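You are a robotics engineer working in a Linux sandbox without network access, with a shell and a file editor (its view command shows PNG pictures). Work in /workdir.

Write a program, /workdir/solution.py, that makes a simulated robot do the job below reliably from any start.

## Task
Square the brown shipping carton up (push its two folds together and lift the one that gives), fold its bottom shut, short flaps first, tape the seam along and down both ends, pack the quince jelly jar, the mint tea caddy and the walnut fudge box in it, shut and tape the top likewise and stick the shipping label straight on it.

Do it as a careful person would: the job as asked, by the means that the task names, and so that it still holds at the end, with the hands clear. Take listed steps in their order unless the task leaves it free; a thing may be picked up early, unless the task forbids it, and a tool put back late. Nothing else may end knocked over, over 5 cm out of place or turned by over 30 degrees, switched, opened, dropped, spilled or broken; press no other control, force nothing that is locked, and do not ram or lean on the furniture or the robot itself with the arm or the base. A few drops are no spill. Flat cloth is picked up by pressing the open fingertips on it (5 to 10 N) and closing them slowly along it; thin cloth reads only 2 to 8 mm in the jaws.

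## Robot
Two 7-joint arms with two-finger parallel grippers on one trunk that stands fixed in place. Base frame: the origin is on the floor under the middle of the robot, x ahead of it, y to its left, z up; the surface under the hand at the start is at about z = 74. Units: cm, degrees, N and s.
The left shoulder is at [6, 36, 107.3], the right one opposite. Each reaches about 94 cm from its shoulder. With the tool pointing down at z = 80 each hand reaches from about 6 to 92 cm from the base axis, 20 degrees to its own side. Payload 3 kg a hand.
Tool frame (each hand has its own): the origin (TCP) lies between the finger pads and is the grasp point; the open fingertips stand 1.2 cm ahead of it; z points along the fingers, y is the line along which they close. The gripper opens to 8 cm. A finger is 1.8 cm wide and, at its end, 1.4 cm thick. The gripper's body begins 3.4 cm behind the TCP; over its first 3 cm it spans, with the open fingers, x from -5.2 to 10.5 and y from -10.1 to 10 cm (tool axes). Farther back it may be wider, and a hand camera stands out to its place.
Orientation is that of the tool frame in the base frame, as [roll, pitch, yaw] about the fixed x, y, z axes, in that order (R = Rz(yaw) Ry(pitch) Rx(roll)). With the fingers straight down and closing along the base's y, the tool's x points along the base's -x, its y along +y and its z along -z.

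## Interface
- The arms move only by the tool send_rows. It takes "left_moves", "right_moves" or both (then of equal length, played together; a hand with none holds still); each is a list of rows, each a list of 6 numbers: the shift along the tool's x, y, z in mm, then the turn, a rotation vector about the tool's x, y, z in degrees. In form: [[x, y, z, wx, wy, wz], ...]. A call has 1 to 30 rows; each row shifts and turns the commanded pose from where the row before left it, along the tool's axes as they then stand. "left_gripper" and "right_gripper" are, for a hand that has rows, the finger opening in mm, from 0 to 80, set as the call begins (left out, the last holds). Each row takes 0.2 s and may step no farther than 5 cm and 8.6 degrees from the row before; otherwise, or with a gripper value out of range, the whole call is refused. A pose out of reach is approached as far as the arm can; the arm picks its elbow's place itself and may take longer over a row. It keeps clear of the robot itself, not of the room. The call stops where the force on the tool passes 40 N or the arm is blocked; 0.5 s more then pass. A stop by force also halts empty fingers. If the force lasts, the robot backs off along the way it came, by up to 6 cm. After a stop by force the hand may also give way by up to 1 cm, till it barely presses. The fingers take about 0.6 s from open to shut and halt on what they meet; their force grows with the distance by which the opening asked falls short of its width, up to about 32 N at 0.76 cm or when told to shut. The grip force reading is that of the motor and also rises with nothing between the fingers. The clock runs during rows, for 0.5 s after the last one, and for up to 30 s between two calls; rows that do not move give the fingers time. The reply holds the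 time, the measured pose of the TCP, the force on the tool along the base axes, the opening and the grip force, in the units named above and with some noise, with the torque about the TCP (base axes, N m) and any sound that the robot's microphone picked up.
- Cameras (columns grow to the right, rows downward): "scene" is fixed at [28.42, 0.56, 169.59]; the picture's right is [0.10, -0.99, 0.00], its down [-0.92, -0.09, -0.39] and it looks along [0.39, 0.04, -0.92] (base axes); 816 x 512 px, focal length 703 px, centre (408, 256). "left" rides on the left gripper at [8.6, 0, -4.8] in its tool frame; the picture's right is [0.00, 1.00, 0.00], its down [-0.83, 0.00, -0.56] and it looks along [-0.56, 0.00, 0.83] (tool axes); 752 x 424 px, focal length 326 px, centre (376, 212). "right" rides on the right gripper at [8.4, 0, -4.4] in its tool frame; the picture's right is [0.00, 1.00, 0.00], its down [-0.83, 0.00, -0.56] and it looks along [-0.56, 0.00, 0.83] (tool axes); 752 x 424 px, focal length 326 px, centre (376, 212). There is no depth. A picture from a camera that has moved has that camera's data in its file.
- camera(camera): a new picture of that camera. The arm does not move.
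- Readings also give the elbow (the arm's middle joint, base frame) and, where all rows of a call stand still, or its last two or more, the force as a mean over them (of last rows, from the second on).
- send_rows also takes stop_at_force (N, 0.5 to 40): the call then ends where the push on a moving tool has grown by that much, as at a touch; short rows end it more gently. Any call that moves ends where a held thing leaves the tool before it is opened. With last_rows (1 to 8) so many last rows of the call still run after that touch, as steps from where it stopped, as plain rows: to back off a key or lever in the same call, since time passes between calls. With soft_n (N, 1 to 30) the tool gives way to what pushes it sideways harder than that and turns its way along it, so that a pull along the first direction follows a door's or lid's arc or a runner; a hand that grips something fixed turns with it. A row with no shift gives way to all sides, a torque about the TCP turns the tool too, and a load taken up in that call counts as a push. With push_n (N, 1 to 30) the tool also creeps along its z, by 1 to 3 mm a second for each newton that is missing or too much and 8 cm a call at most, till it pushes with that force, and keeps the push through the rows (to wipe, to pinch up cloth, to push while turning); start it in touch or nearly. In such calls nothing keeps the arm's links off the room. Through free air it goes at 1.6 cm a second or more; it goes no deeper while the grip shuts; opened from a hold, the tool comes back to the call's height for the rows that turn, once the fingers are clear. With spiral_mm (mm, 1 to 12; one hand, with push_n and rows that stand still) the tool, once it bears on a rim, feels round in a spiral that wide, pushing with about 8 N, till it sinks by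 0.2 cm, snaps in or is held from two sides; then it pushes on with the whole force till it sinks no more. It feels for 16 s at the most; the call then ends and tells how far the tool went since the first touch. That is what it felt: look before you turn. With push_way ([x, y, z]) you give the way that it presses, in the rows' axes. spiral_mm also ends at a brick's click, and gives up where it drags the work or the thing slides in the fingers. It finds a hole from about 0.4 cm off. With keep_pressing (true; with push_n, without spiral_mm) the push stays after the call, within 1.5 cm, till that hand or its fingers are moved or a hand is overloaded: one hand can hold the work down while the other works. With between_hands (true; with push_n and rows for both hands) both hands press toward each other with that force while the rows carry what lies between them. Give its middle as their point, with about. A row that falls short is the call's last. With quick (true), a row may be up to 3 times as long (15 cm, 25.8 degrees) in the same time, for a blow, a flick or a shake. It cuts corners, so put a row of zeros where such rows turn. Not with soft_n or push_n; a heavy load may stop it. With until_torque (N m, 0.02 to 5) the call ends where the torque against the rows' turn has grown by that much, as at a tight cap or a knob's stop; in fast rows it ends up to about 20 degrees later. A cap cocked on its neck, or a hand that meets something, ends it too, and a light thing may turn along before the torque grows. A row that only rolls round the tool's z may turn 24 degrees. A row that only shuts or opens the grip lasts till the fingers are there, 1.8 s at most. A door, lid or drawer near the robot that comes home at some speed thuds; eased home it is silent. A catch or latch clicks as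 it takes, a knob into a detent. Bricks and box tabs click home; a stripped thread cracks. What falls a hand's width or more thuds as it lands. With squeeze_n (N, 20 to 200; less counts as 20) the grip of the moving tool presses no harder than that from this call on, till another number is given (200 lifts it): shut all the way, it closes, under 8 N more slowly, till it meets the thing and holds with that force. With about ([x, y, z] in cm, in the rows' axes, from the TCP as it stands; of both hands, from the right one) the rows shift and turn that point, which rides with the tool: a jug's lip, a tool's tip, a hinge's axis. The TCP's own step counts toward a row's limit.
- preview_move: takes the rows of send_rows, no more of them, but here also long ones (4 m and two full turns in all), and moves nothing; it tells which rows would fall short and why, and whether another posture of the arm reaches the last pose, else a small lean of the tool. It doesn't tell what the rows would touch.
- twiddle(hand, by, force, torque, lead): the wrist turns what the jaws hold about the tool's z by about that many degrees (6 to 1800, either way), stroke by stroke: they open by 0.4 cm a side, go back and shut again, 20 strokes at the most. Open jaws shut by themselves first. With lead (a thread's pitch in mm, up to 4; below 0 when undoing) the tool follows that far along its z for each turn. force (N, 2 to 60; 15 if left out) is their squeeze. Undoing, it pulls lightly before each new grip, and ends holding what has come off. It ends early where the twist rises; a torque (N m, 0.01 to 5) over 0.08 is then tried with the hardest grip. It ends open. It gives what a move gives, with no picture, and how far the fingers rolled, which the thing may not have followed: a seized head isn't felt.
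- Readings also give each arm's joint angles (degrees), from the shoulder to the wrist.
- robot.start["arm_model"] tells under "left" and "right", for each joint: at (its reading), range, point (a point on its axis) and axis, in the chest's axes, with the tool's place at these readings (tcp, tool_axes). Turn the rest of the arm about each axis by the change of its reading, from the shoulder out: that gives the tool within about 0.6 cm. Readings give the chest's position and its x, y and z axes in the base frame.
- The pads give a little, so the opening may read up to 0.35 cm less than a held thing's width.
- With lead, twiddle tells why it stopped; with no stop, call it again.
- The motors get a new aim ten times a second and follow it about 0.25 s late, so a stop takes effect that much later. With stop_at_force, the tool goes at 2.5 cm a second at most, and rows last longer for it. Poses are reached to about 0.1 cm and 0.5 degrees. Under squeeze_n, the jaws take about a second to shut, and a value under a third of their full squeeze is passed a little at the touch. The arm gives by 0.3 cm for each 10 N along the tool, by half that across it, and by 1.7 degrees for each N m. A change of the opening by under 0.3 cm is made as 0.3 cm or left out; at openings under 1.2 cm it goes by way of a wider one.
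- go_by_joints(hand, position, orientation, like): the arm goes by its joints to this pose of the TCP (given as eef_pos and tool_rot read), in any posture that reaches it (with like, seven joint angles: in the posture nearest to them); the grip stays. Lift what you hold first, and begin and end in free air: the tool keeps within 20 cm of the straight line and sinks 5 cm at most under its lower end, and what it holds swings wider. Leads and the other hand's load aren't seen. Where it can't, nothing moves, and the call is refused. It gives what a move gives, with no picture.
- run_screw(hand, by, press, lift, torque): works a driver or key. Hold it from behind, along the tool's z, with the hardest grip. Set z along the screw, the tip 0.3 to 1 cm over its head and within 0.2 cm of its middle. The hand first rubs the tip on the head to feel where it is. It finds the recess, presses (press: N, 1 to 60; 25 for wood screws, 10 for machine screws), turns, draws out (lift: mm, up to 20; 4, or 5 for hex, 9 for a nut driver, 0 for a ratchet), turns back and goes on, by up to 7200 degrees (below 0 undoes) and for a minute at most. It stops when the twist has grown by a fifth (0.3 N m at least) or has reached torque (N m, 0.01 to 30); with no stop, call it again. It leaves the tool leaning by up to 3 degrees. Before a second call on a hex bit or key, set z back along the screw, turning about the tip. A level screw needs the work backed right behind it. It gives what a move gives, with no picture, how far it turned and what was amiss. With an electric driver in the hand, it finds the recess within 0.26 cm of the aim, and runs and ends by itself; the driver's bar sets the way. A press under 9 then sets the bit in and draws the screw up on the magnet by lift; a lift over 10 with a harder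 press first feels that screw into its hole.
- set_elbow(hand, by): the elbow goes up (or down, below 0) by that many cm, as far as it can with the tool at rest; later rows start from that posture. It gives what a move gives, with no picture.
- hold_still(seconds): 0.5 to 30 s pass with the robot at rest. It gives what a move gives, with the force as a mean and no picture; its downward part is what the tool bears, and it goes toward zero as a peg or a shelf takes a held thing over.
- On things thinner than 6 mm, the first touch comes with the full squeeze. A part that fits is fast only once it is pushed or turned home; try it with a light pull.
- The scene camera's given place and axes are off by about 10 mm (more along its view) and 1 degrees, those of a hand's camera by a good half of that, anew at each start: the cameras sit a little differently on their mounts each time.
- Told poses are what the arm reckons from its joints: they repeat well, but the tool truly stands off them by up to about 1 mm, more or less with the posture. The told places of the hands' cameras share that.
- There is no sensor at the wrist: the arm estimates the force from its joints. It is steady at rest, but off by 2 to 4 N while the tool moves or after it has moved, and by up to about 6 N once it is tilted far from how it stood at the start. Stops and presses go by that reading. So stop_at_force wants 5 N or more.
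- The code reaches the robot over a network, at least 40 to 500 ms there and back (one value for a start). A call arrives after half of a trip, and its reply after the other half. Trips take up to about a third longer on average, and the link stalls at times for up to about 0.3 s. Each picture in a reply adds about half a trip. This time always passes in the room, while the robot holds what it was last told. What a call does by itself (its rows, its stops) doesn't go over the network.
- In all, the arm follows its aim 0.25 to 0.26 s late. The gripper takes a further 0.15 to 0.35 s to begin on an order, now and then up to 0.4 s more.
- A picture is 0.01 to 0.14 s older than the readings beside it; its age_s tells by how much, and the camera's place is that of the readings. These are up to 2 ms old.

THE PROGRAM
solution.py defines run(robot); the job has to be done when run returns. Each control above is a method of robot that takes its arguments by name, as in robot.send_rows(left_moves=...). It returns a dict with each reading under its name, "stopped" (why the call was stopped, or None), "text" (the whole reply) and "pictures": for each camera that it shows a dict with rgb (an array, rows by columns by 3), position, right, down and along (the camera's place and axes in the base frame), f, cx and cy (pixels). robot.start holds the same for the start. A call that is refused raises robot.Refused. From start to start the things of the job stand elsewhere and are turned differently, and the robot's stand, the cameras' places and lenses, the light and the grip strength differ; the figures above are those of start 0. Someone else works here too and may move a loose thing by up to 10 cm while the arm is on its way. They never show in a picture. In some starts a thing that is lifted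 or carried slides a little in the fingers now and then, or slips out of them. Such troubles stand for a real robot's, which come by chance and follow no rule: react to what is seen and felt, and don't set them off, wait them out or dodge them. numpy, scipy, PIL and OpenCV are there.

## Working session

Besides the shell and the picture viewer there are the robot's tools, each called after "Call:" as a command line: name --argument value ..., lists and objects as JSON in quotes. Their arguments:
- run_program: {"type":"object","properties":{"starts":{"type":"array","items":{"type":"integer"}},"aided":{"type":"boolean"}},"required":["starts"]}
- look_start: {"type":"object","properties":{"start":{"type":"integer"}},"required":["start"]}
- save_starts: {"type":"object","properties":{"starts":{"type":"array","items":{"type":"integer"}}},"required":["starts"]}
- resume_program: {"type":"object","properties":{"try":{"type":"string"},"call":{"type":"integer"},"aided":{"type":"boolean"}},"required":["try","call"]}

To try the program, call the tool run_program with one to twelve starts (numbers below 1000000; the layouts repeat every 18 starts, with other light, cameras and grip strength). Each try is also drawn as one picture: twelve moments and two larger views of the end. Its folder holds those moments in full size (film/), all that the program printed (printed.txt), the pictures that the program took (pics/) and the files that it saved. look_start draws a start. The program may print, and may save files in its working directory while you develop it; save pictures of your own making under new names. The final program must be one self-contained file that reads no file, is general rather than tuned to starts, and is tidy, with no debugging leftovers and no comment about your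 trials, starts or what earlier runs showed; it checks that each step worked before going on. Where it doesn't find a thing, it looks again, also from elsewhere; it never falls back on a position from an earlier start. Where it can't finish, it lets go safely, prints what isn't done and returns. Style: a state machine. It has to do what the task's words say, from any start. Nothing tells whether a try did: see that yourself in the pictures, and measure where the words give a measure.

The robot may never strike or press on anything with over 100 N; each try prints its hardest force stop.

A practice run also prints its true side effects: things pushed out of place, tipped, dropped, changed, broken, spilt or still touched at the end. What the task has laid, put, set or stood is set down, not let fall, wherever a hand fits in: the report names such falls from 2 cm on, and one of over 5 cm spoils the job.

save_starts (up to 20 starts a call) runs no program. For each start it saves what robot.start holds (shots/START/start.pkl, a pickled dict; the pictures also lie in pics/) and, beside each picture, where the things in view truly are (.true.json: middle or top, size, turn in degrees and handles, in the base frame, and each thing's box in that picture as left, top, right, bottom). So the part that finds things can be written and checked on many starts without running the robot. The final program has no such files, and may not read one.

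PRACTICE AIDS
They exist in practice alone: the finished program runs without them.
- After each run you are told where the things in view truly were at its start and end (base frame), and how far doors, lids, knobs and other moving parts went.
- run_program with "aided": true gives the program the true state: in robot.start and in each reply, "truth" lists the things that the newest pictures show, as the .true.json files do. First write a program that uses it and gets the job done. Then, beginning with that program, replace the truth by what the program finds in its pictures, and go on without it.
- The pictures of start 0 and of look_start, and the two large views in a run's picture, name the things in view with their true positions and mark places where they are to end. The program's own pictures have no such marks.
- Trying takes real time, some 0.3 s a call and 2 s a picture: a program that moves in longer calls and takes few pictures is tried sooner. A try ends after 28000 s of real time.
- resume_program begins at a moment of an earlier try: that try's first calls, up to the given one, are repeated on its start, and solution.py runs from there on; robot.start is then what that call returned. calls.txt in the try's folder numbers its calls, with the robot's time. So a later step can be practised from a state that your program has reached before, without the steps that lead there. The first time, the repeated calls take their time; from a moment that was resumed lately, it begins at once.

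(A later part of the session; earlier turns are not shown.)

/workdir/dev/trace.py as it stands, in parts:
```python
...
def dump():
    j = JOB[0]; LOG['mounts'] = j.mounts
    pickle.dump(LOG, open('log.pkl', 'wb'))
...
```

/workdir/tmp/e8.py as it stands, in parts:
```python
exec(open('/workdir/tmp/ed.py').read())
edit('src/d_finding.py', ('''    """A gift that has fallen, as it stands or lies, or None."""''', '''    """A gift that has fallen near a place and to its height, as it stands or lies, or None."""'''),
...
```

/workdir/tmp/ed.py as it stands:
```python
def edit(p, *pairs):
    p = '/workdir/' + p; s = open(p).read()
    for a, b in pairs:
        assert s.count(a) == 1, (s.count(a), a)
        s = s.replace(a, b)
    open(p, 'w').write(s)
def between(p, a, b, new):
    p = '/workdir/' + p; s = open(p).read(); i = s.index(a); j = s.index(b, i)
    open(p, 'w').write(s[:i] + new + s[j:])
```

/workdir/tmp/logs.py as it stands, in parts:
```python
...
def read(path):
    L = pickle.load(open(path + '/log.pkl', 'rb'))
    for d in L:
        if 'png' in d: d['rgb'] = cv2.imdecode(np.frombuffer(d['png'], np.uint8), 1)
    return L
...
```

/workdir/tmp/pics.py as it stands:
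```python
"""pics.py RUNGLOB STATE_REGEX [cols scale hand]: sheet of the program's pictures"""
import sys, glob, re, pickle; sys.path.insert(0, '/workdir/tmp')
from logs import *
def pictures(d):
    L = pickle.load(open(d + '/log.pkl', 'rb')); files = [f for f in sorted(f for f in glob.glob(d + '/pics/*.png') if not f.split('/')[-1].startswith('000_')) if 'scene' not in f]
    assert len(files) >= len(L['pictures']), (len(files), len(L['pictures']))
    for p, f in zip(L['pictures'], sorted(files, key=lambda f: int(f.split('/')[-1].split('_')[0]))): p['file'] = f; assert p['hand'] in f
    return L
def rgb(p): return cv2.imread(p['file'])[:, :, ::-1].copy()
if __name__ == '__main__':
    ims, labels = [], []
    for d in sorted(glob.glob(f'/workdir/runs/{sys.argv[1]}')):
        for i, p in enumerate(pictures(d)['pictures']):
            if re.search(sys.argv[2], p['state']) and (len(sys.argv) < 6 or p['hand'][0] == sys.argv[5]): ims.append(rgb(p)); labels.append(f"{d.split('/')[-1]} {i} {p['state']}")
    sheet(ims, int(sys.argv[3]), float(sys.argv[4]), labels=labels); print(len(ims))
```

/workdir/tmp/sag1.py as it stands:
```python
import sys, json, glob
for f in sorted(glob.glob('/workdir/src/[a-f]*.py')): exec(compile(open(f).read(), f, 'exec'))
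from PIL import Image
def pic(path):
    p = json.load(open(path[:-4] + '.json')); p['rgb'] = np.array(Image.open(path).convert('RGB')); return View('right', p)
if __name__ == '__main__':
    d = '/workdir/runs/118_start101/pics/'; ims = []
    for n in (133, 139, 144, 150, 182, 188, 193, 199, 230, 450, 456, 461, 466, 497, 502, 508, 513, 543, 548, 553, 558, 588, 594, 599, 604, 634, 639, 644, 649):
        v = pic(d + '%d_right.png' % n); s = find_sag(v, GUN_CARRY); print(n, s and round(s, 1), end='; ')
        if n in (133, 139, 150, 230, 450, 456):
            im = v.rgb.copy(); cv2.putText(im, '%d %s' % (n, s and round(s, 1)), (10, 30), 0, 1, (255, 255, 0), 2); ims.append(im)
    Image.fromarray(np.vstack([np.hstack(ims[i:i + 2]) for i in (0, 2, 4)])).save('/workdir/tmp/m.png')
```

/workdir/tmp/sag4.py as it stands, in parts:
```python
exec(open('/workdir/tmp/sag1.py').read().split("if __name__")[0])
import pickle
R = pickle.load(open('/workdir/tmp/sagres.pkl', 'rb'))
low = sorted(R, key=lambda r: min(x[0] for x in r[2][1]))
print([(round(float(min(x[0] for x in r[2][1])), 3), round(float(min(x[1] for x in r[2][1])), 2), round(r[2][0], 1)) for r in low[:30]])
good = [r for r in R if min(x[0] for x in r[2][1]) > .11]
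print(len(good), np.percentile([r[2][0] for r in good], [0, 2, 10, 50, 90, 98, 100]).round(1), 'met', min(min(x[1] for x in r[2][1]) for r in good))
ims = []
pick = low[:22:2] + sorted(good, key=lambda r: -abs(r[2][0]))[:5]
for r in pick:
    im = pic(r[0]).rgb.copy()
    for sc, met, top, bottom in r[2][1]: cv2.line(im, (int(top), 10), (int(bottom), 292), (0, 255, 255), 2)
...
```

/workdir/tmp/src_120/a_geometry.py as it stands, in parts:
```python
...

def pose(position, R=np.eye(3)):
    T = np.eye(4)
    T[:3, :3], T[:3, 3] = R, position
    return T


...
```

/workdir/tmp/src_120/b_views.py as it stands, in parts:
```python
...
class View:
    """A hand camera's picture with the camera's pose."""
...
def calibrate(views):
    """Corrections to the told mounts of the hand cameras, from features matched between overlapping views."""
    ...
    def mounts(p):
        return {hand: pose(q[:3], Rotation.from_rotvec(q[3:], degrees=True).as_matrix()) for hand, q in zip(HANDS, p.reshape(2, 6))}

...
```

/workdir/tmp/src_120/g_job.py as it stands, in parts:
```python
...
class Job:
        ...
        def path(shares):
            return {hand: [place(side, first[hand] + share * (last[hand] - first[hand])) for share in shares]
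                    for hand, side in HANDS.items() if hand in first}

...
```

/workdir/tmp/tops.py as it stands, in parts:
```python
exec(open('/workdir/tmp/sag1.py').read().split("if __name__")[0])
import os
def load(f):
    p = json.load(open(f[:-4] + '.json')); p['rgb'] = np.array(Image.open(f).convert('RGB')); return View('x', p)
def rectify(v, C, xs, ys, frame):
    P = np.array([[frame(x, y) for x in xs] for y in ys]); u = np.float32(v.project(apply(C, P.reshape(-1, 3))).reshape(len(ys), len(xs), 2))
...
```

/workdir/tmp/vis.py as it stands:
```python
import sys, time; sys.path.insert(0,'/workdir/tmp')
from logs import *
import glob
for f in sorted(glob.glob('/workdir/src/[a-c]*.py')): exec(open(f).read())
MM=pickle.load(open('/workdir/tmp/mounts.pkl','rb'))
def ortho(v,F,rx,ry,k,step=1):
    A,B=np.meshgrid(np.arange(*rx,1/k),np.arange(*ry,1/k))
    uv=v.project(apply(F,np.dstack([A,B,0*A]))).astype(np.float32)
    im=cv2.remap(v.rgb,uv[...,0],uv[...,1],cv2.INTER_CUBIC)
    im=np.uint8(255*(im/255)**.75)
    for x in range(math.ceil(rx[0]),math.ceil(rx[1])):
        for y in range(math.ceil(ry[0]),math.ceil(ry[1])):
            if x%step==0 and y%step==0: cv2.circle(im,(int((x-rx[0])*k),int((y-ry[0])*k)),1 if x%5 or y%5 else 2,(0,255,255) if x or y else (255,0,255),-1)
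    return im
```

View /workdir/tmp/m.png

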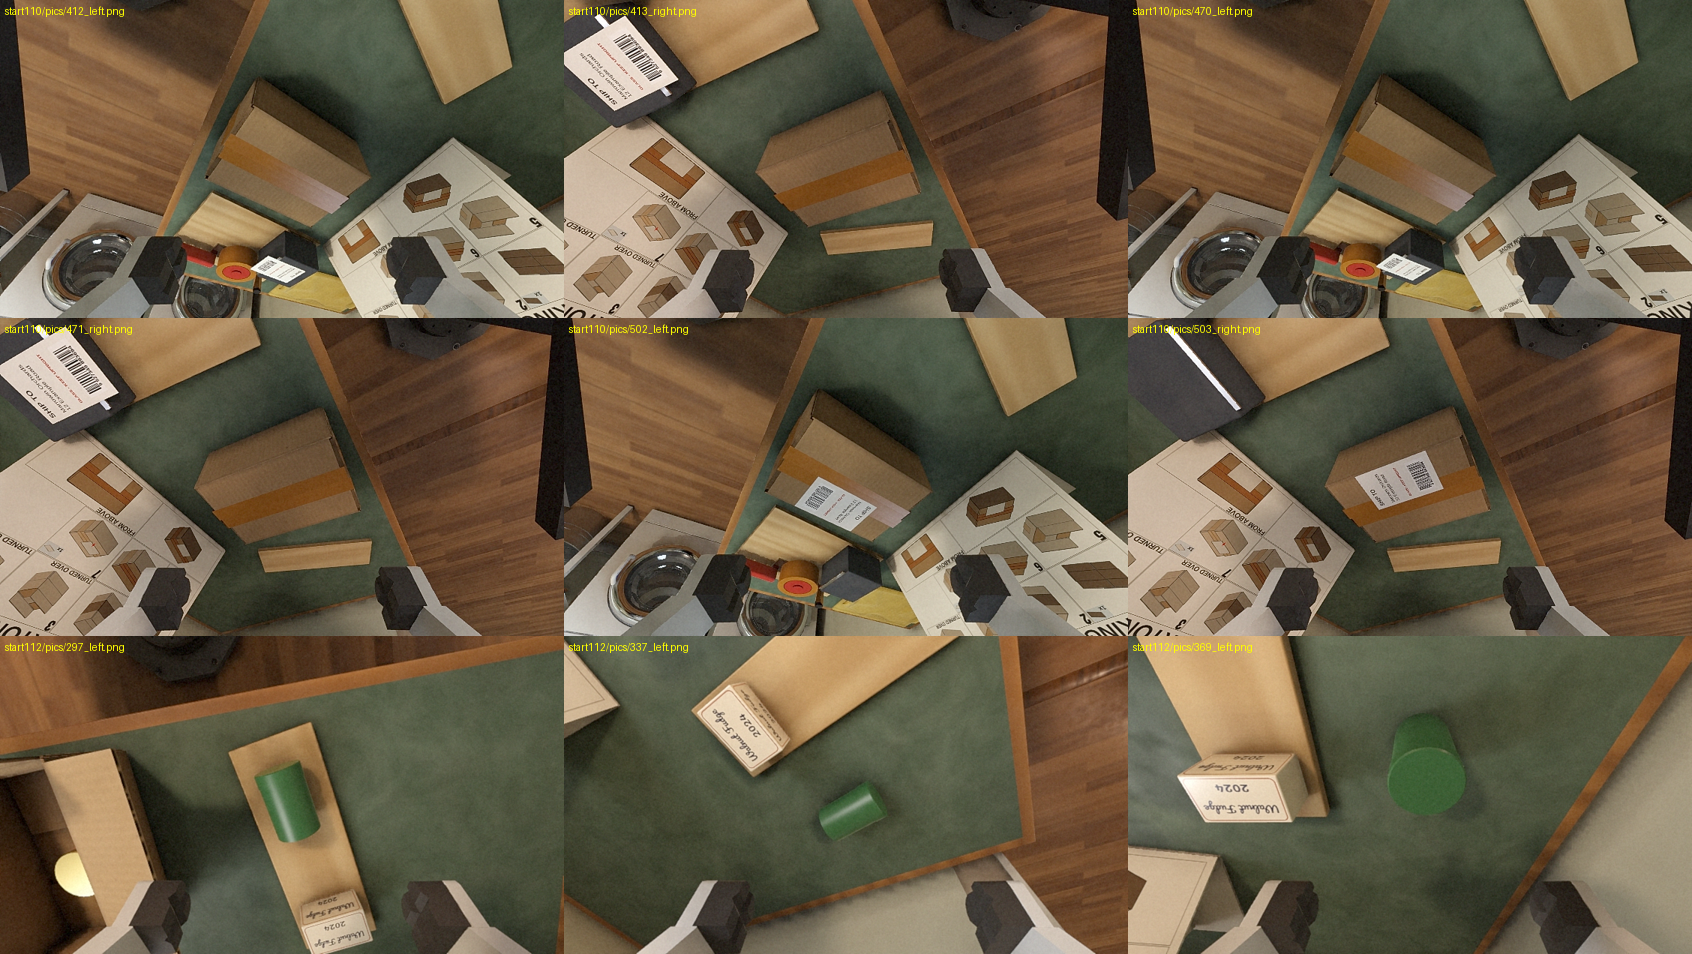

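```bash
cd /workdir; export OMP_NUM_THREADS=1; python3 - <<'E'
exec(open('tmp/ed.py').read())
edit('tmp/tops.py',
 ("""def load(f):
    p = json.load(open(f[:-4] + '.json')); p['rgb'] = np.array(Image.open(f).convert('RGB')); return View('x', p)
""", """import pickle
@functools.cache
def mounts_of(d):
    if not os.path.exists(d + '/mounts.pkl'):
        pickle.dump(calibrate([load(f, False) for f in sorted(glob.glob(d + '/pics/*.png'))[3:11]])[0], open(d + '/mounts.pkl', 'wb'))
    return pickle.load(open(d + '/mounts.pkl', 'rb'))
def load(f, mounted=True):
    p = json.load(open(f[:-4] + '.json')); p['rgb'] = np.array(Image.open(f).convert('RGB')); hand = f[:-4].split('_')[-1]
    return View(hand, p, mounts_of(f.split('/pics')[0])[hand] if mounted else np.eye(4))
"""))
E
python3 tmp/tops.py runs/120_start*
```

```text
120_start101 label at [ 0.  -3.9] turned 0.7 taped False True
120_start113 label at [ 2.4 -3.7] turned 0.5 taped True True
120_start114 label at [-0.1 -3.8] turned 0.3 taped False True
120_start115 label at [ 2.3 -3.8] turned 0.4 taped False True
120_start116 label at [-0.3 -3.8] turned 0.2 taped False True
120_start117 label at [ 0.3 -3.8] turned 0.1 taped False True
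120_start118 label at [-0.2 -3.8] turned 0.2 taped True True
120_start119 label at [ 0.  -3.9] turned 0.1 taped True True
120_start120 label at [-0.3 -3.8] turned 0.5 taped True True
120_start121 label at [ 0.2 -4. ] turned 0.3 taped True True
120_start122 label at [ 0.4 -4. ] turned 0.1 taped False True
120_start123 label at [ 0.3 -3.7] turned 0.3 taped True True
```

View /workdir/tmp/m.png

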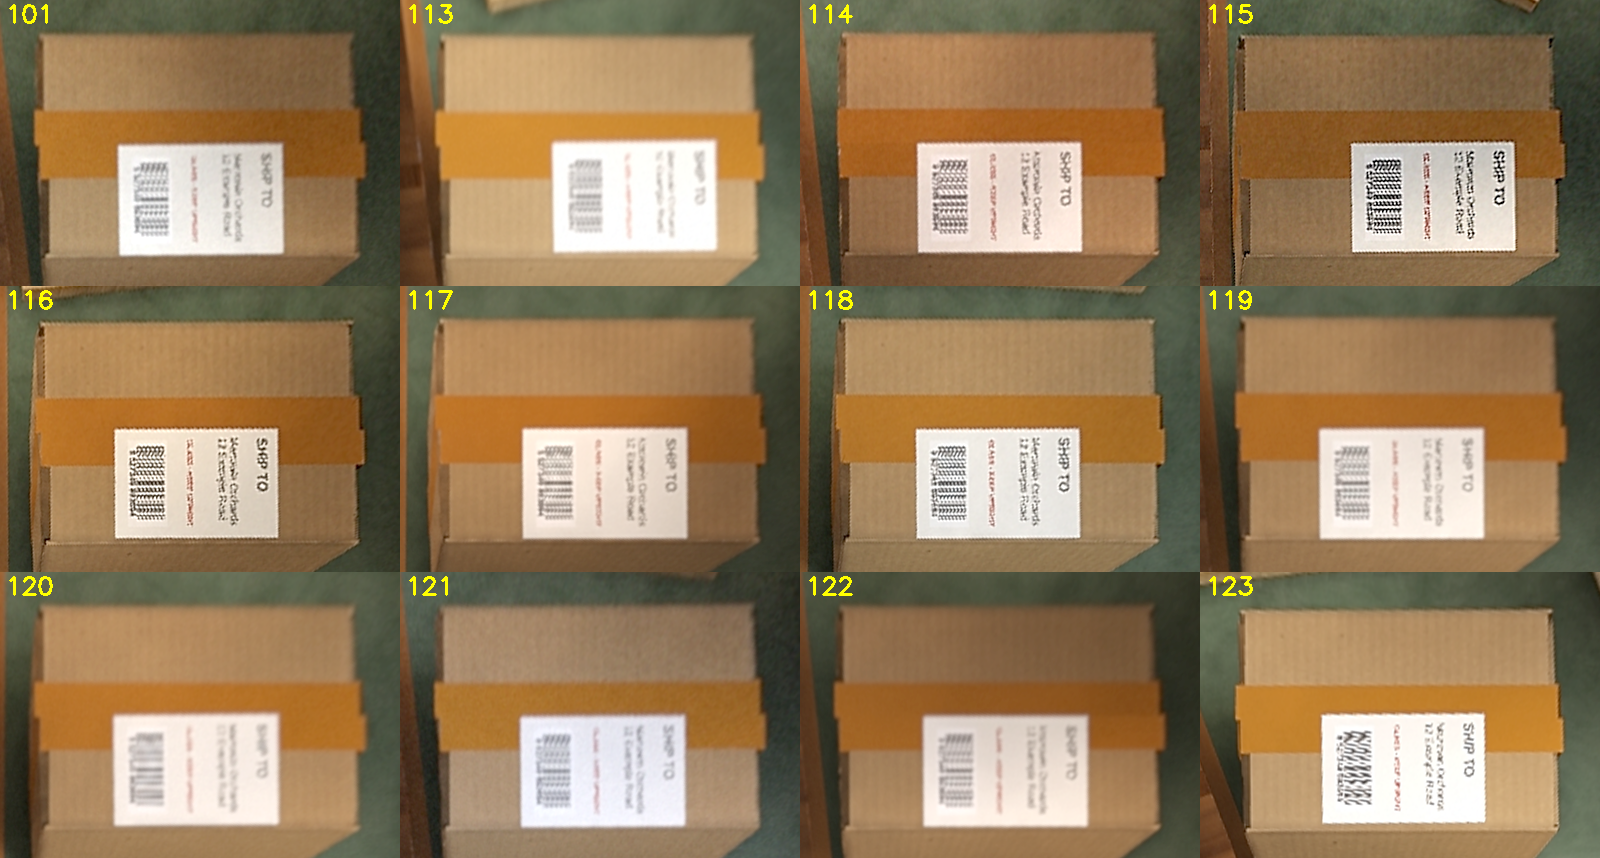

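```bash
cd /workdir; export OMP_NUM_THREADS=1; cat tmp/legs.py | head -20; cat > tmp/ends.py <<'E'
exec(open('/workdir/tmp/tops.py').read().rsplit("if __name__", 1)[0])
tiles = []
for d in sys.argv[1:]:
    fs = sorted(glob.glob(d + '/pics/*.png'))[3:]
    last = [f for f in fs if f.endswith('left.png') and 101 < json.load(open(f[:-4] + '.json'))['position'][2] < 104.2 and json.load(open(f[:-4] + '.json'))['position'][1] < 15][-1]
    im = load(last).rgb[40:400, 196:556]; im = cv2.resize(np.uint8(255 * (im / np.percentile(im, 98)).clip(0, 1) ** .6), (260, 260), interpolation=cv2.INTER_AREA)
    cv2.putText(im, d[-3:], (5, 22), 0, .8, (255, 255, 0), 2); tiles.append(im)
Image.fromarray(np.vstack([np.hstack(tiles[i:i + 6]) for i in range(0, len(tiles), 6)])).save('/workdir/tmp/m.png')
ims = []
for n in (264, 285, 287, 292, 341, 353):
    im = np.uint8(255 * (load('runs/120_start118/pics/%d_left.png' % n).rgb / 255) ** .75); cv2.putText(im, str(n), (5, 30), 0, 1, (255, 255, 0), 2); ims.append(cv2.resize(im, (520, 293), interpolation=cv2.INTER_AREA))
Image.fromarray(np.vstack([np.array(Image.open('/workdir/tmp/m.png'))] + [np.hstack(ims[i:i + 3]) for i in (0, 3)])).save('/workdir/tmp/m.png')
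E
python3 tmp/ends.py runs/120_start*
```

```text
import sys; sys.path.insert(0,'/workdir/tmp')
from vis import *
from pics import pictures, rgb
exec(open('/workdir/dev/truth.py').read())
ims=[];labels=[]
for d in sorted(glob.glob(f'/workdir/runs/{sys.argv[1]}*')):
    L=pictures(d)
    f=[f for f in L['finds'] if f['kind']=='carton' and f['state']=='spread_flaps']
    if not f: continue
    f=f[0]; c=Carton([0,0],0,False); vars(c).update(f['out']); c=c.facing(90)
    for k,s in ((0,1),(1,-1)):
        p=L['pictures'][f['views'][k]]; v=View(p['hand'],dict(p,rgb=rgb(p)),L['mounts'][p['hand']])
        F=c.T@pose([11.35*s,0,0],np.column_stack([s*Y,-Z,-s*X]))
        ims.append(ortho(v,F,(-8,8),(-5,6.5),16,step=1)); labels.append(d[-2:]+p['hand'])
sheet(ims,6,1,labels=labels)
```

View /workdir/tmp/m.png

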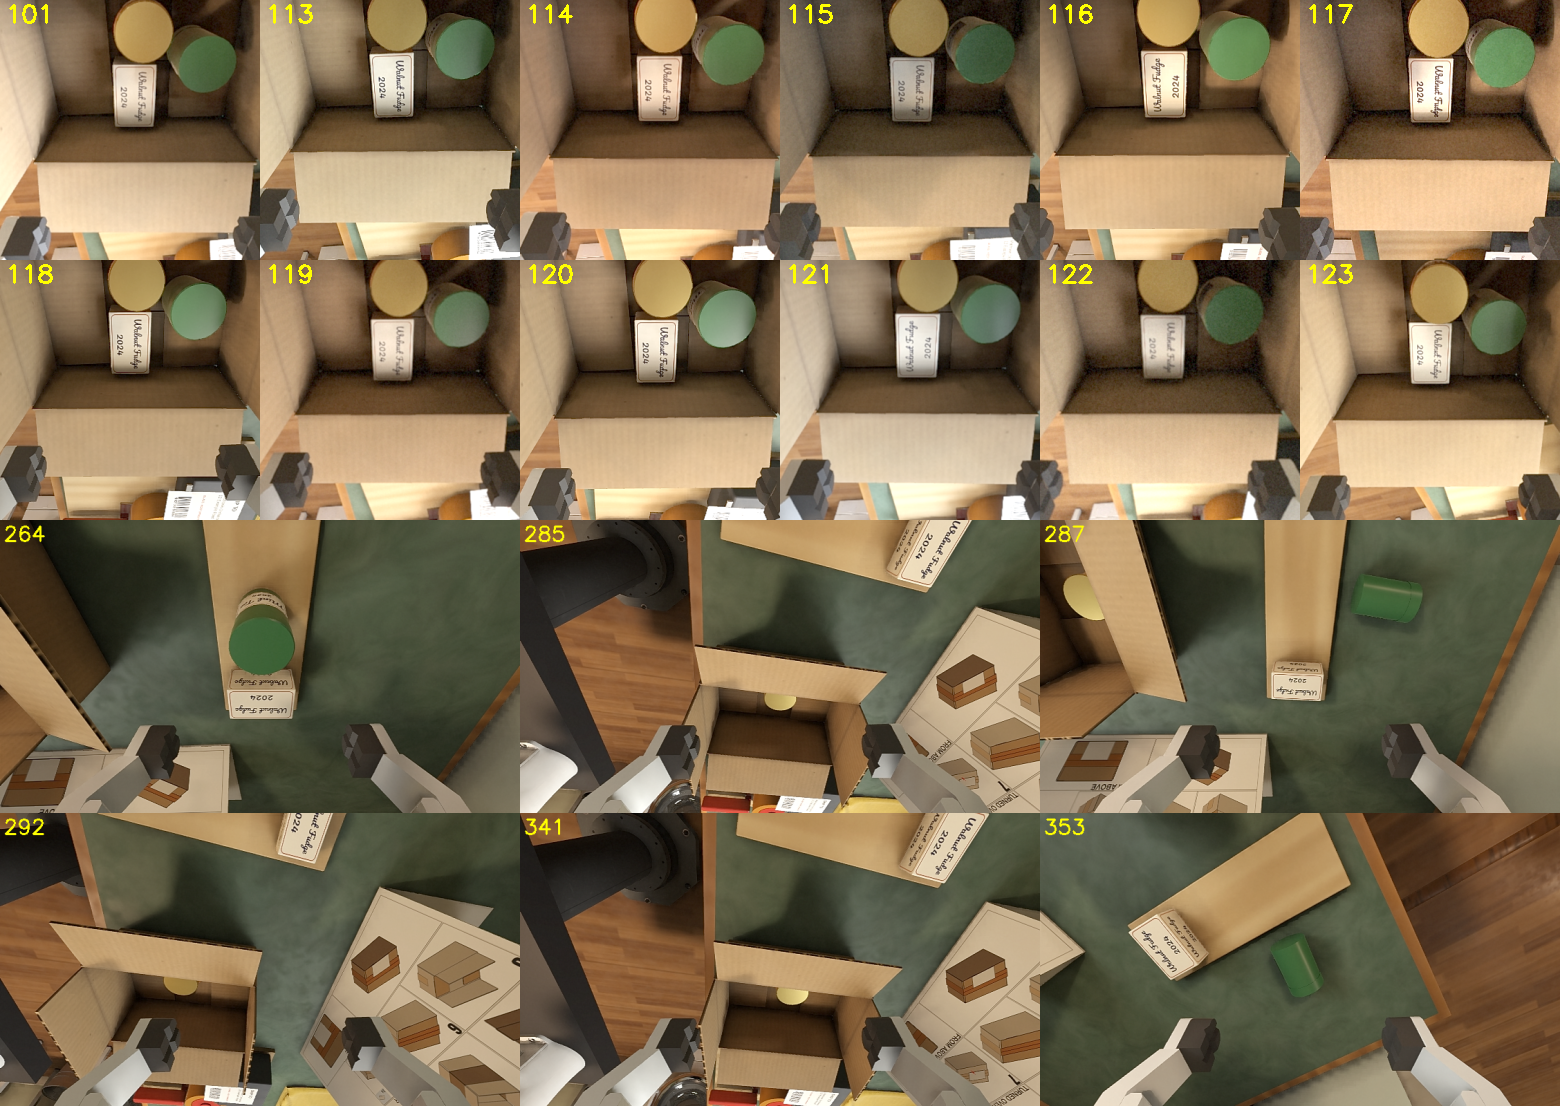

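```bash
cd /workdir && md5sum solution.py && wc -l solution.py && python3 -m py_compile solution.py && echo compiled && grep -nE "open\(|truth|pickle|imwrite|imread|\.save\(|np\.load|TODO|DEBUG|debug|trial|start [0-9]" solution.py | head -20; echo ---; grep -n "print(" solution.py; echo ---; ls runs | grep '^120_'; cat tmp/ends.py | head -60
```

```text
7ac0d43c81039c6fb70fb34b5a6ebeef  solution.py
1764 solution.py
compiled
---
1764:    print(f'Not done: {", ".join(undone)}. Last trouble: {trouble}.' if undone else 'The carton is packed, taped and labelled.')
---
120_start101
120_start113
120_start114
120_start115
120_start116
120_start117
120_start118
120_start119
120_start120
120_start121
120_start122
120_start123
exec(open('/workdir/tmp/tops.py').read().rsplit("if __name__", 1)[0])
tiles = []
for d in sys.argv[1:]:
    fs = sorted(glob.glob(d + '/pics/*.png'))[3:]
    last = [f for f in fs if f.endswith('left.png') and 101 < json.load(open(f[:-4] + '.json'))['position'][2] < 104.2 and json.load(open(f[:-4] + '.json'))['position'][1] < 15][-1]
    im = load(last).rgb[40:400, 196:556]; im = cv2.resize(np.uint8(255 * (im / np.percentile(im, 98)).clip(0, 1) ** .6), (260, 260), interpolation=cv2.INTER_AREA)
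    cv2.putText(im, d[-3:], (5, 22), 0, .8, (255, 255, 0), 2); tiles.append(im)
Image.fromarray(np.vstack([np.hstack(tiles[i:i + 6]) for i in range(0, len(tiles), 6)])).save('/workdir/tmp/m.png')
ims = []
for n in (264, 285, 287, 292, 341, 353):
    im = np.uint8(255 * (load('runs/120_start118/pics/%d_left.png' % n).rgb / 255) ** .75); cv2.putText(im, str(n), (5, 30), 0, 1, (255, 255, 0), 2); ims.append(cv2.resize(im, (520, 293), interpolation=cv2.INTER_AREA))
Image.fromarray(np.vstack([np.array(Image.open('/workdir/tmp/m.png'))] + [np.hstack(ims[i:i + 3]) for i in (0, 3)])).save('/workdir/tmp/m.png')
```

```bash
cd /workdir && for d in runs/120_*; do echo "== $d: $(cat $d/printed.txt | tr '\n' ' ' | cut -c1-200)"; done; ls runs/120_start118; ls runs/120_start118/film
```

```text
== runs/120_start101: The carton is packed, taped and labelled. 
== runs/120_start113: The carton is packed, taped and labelled. 
== runs/120_start114: The carton is packed, taped and labelled. 
== runs/120_start115: The carton is packed, taped and labelled. 
== runs/120_start116: The carton is packed, taped and labelled. 
== runs/120_start117: The carton is packed, taped and labelled. 
== runs/120_start118: The carton is packed, taped and labelled. 
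== runs/120_start119: The carton is packed, taped and labelled. 
== runs/120_start120: The carton is packed, taped and labelled. 
== runs/120_start121: The carton is packed, taped and labelled. 
== runs/120_start122: The carton is packed, taped and labelled. 
== runs/120_start123: The carton is packed, taped and labelled. 
calls.txt
film
film.png
mounts.pkl
pics
printed.txt
solution.py
00_0s.png
01_54s.png
02_96s.png
03_147s.png
04_213s.png
05_310s.png
06_437s.png
07_627s.png
08_872s.png
09_1022s.png
10_1195s.png
11_1350s.png
```

```bash
cd /workdir && python3 -c "
from PIL import Image
im=Image.open('runs/120_start118/film.png'); print(im.size)
print(Image.open('runs/120_start118/film/11_1350s.png').size)
"; cat tmp/tops.py; cat tmp/seq.py; ls src; grep -n "^def \|^class \|    def " solution.py | sed -n 1,200p
```

```text
(1280, 1000)
(640, 400)
exec(open('/workdir/tmp/sag1.py').read().split("if __name__")[0])
import os
import pickle
@functools.cache
def mounts_of(d):
    if not os.path.exists(d + '/mounts.pkl'):
        pickle.dump(calibrate([load(f, False) for f in sorted(glob.glob(d + '/pics/*.png'))[3:11]])[0], open(d + '/mounts.pkl', 'wb'))
    return pickle.load(open(d + '/mounts.pkl', 'rb'))
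def load(f, mounted=True):
    p = json.load(open(f[:-4] + '.json')); p['rgb'] = np.array(Image.open(f).convert('RGB')); hand = f[:-4].split('_')[-1]
    return View(hand, p, mounts_of(f.split('/pics')[0])[hand] if mounted else np.eye(4))
def rectify(v, C, xs, ys, frame):
    P = np.array([[frame(x, y) for x in xs] for y in ys]); u = np.float32(v.project(apply(C, P.reshape(-1, 3))).reshape(len(ys), len(xs), 2))
    im = cv2.remap(v.rgb, u, None, cv2.INTER_CUBIC); return np.uint8(255 * (im / max(np.percentile(im, 99.5), 1)).clip(0, 1) ** .75)
if __name__ == '__main__':
    tiles = []
    for d in sys.argv[1:]:
        fs = sorted(glob.glob(d + '/pics/*.png'))[-2:]; views = [load(f) for f in fs]
        a = views[0]; t = (TABLE + 5.3 - a.T[2, 3]) / a.T[2, 2]; c = Carton(a.T[:3, 3] + t * a.T[:3, 2], 0, False); c.taped = [True, True]; c.flaps[:] = 90
        c = find_carton(views, c, 8, 30); L = find_stuck_label(views, c)
        print(d[5:], 'label at', local(c.T, L[:3, 3])[:2].round(1), 'turned %.1f' % wrap(yaw_of(L) - c.yaw, 180), 'taped', is_taped(views[:1], c), is_taped(views[1:], c))
        im = rectify(views[1], c.T, np.arange(-14, 14, .07), np.arange(10, -10, -.07), lambda x, y: (x, y, LID)); cv2.putText(im, d[-3:], (5, 22), 0, .8, (255, 255, 0), 2); tiles.append(im)
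    while len(tiles) % 4: tiles.append(0 * tiles[0])
    Image.fromarray(np.vstack([np.hstack(tiles[i:i + 4]) for i in range(0, len(tiles), 4)])).save('/workdir/tmp/m.png')
import sys, json, glob, numpy as np
for d in sys.argv[1:]:
    calls = [l.split() for l in open(d + '/calls.txt')]; out = []
    for f in sorted(glob.glob(d + '/pics/*.json'))[11:]:
        p = json.load(open(f)); n, h = f.split('/')[-1][:-5].split('_'); x, y, z = p['position']; a = p['along']
        if h == 'right' and a[1] > .7 and z > 120: k = 'SAG'
        elif z > 112 and abs(a[2]) < .9 and x < 62: k = 'c' + h[0]
        elif h == 'right' and y < -15 and z < 108: k = 'GUN/LAB'
        else: k = '%s(%.0f,%.0f,%.0f)' % (h[0].upper(), x, y, z)
        out.append(k if k in ('cr',) else '%d:%s' % (int(n), k))
    print(d, ' '.join(out).replace('cl cr', 'C'), '\n')
a_geometry.py
b_views.py
c_models.py
d_finding.py
e_arms.py
f_poses.py
g_job.py
22:def unit(v):
27:def sin(degrees):
31:def cos(degrees):
35:def wrap(angle, period=360):
39:def turn(axis, degrees):
45:def axes(z, x):
52:def pose(position, R=np.eye(3)):
58:def level(position, yaw):
62:def yaw_of(T):
66:def apply(T, points):
70:def local(T, points):
74:def in_base(frames, parts, vectors, points=True):
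79:def shifted(T, by):
83:def lifted(T, height):
87:def placed(R, tool_point, place):
92:def blend(A, B, share):
97:def apart(A, B):
103:def both(make):
108:def other_hand(hand):
130:class View:
133:    def __init__(self, hand, picture, mount=np.eye(4)):
141:    def project(self, points):
145:    def rays(self, pixels):
149:    def free(self, pixels, margin=3):
156:    def usable(self):
160:    def tones(self):
164:    def gaps(self):
173:    def support(self, tolerance, direction, row, column):
180:    def likeness(self, colour, points, shifts=STILL):
188:    def trace(self, points, tangents=Z, shifts=STILL):
198:    def edge_near(self, pixels, normals, reach):
214:def calibrate(views):
228:    def mounts(p):
231:    def misses(p):
274:def lattice(*ranges):
279:def hand_points(opening):
286:def clearance(points, things):
297:def rectangle(x, y, z, count=60):
305:def ring(x, y, z, radius):
322:def plate_rims(halves):
334:class Model:
338:    def changed(self, **changes):
343:    def nudged(self, by):
347:class Thing(Model):
350:    def __init__(self, name, T):
357:    def T(self):
360:    def frames(self):
363:    def faces(self, frames):
366:    def edges(self, frames, eye, depth=1):
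371:class Toppled(Thing):
375:    def __init__(self, name, T):
380:    def hoop(x, angles):
384:    def faces(self, frames):
387:    def edges(self, frames, eye, depth=1):
396:class Carton(Model):
408:    def __init__(self, place, yaw, lying, skew=90.):
414:    def foot(self):
418:    def T(self):
425:    def slack(self):
429:    def nudged(self, by):
435:    def frames(self):
449:    def faces(self, frames):
453:    def edges(self, frames, eye, depth=1):
467:    def flipped(self):
471:    def postures(self):
479:    def facing(self, yaw):
485:    def grounded(self, T, gap=0):
494:def merit(model, views, tolerance, shifts=STILL):
505:def search(model, views, reach, swing, step, spin, keep=1):
524:def sightings(model, view, reach, depth=1):
535:def fit(model, views, reaches=(5, 3, 2)):
540:        def misses(by):
549:def borne_out(model, views):
559:def settle_flaps(carton, views):
572:def worth(model, views):
577:def best(options, views, count=1):
581:def find_carton(views, guess, reach=12, swing=24):
596:def find_lost_carton(views, carton):
601:def find_thing(name, views, guess, reach=13, swing=45, shaded=False, kind=Thing):
612:def find_lost_gift(name, views, around, reach):
620:def find_edge(views, outside, inward):
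629:def find_all(views):
640:def find_stuck_label(views, carton):
646:def is_taped(views, carton):
658:def find_sag(view, tool):
685:class Setback(Exception):
689:class OutOfReach(Setback):
700:def sight(eye, target, heading=None):
707:def row(A, B):
712:class Arms:
715:    def __init__(self, robot):
719:    def at(self, hand):
723:    def force(self, hand):
726:    def width(self, hand):
729:    def holds(self, hand, force=3):
733:    def settle(self):
737:    def call(self, control, **arguments):
746:    def wait(self, seconds):
749:    def picture(self, hand):
752:    def move(self, left=None, right=None, step=4., spin=8., rest=0, grip=None, **options):
779:    def carry(self, **options):
783:    def nudge(self, hand, by, **options):
786:    def grip(self, hand, opening, **options):
791:    def stroke(self, hand, by, toward, force, idle, step=.4, lead_in=3):
796:    def rips(self):
800:    def jump(self, hand, T, like):
809:    def twisted(self, hand):
812:    def park(self, *hands):
851:def sweep(first, last):
855:def rising_fold_pose(F, y, angle):
862:def resting_fold_pose(F, y, angle):
868:def drift(angle):
873:def beside_fold(F, side, gap, z=TIP + .2):
877:def fold_room(F, things):
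884:def best_slide(F, things, edge):
899:def beside_flap(reach, hinge, angle, radius, off):
904:def short_flap_pose(C, side, angle, y=0):
912:def at_long_flap(C, side, lean, tool_point, x, y, z):
916:def long_flap_pose(C, side, angle, x=0, lean=33):
923:def spreading_pose(C, side, angle):
931:def raising_pose(C, side, angle, gap=0):
937:def clamp_pose(C, side, half):
943:def seam_hold_pose(C, x, z, lean):
948:def gun_pose(C, sag, x, z, lean):
953:def prod_pose(depth):
958:def gift_tool(name):
963:def rolled_joints(T):
968:def toppled_grip(yaw, lean):
973:def toppled_approach(T, carton, things, edge):
990:def righting_pose(board, name):
997:def detour(board, T):
1004:def packing_poses(C, name):
1011:def label_pose(F, x, z, pitch):
1030:class Job:
1033:    def __init__(self, robot):
1043:    def end(self):
1047:    def due(self):
1053:    def off_wall(self, T):
1059:    def look(self, **poses):
1068:    def snap(self, hand):
1071:    def see_carton(self, *hands):
1087:    def look_round(self, hand, T):
1092:    def locate(self, name, T):
1098:    def see_thing(self, name, hand, hover, kind=Thing):
1118:    def survey(self):
1140:    def lay_out(self):
1162:    def square(self):
1190:    def check_square(self):
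1198:    def stand_up(self):
1220:    def pinch(self, hand):
1224:    def stands_at(self, yaw, leeway=1):
1228:    def swing(self, yaw):
1235:    def shove(self, place):
1240:    def drag(self, hand, grip, goal):
1252:    def clamp(self, way):
1264:    def slide_back(self):
1271:    def tip_over(self):
1281:    def bend(self, place, first, last, lift=9):
1283:        def path(shares):
1294:    def fold_short_flaps(self):
1313:    def fold_long_flaps(self):
1332:    def trap_near_flap(self, C):
1336:        def fold(side, angle):
1353:    def spread_flaps(self):
1369:    def raise_flaps(self):
1389:    def take_gun(self):
1404:    def see_sag(self, turns):
1414:    def align_gun(self):
1433:    def tape(self):
1456:    def tape_far_end(self, gun):
1479:    def tape_near_end(self, gun):
1501:    def return_gun(self):
1515:    def check_tape(self):
1526:    def pick_gift(self):
1536:        def grip_of(T):
1544:    def grasp_gift(self, grip, gape):
1557:    def put_gift(self):
1571:    def check_gift(self):
1583:    def searches(self):
1594:    def seek_gift(self):
1612:    def pick_toppled_gift(self):
1628:    def set_gift_down(self):
1638:    def release_gift(self, T, like):
1647:    def reach_out(self, T, like):
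1653:    def draw_back(self):
1661:    def take_label(self):
1677:    def stick_label(self):
1691:    def smooth_label(self):
1708:    def check_label(self):
1717:    def recover(self, state):
1735:    def let_go(self):
1745:def run(robot):
```

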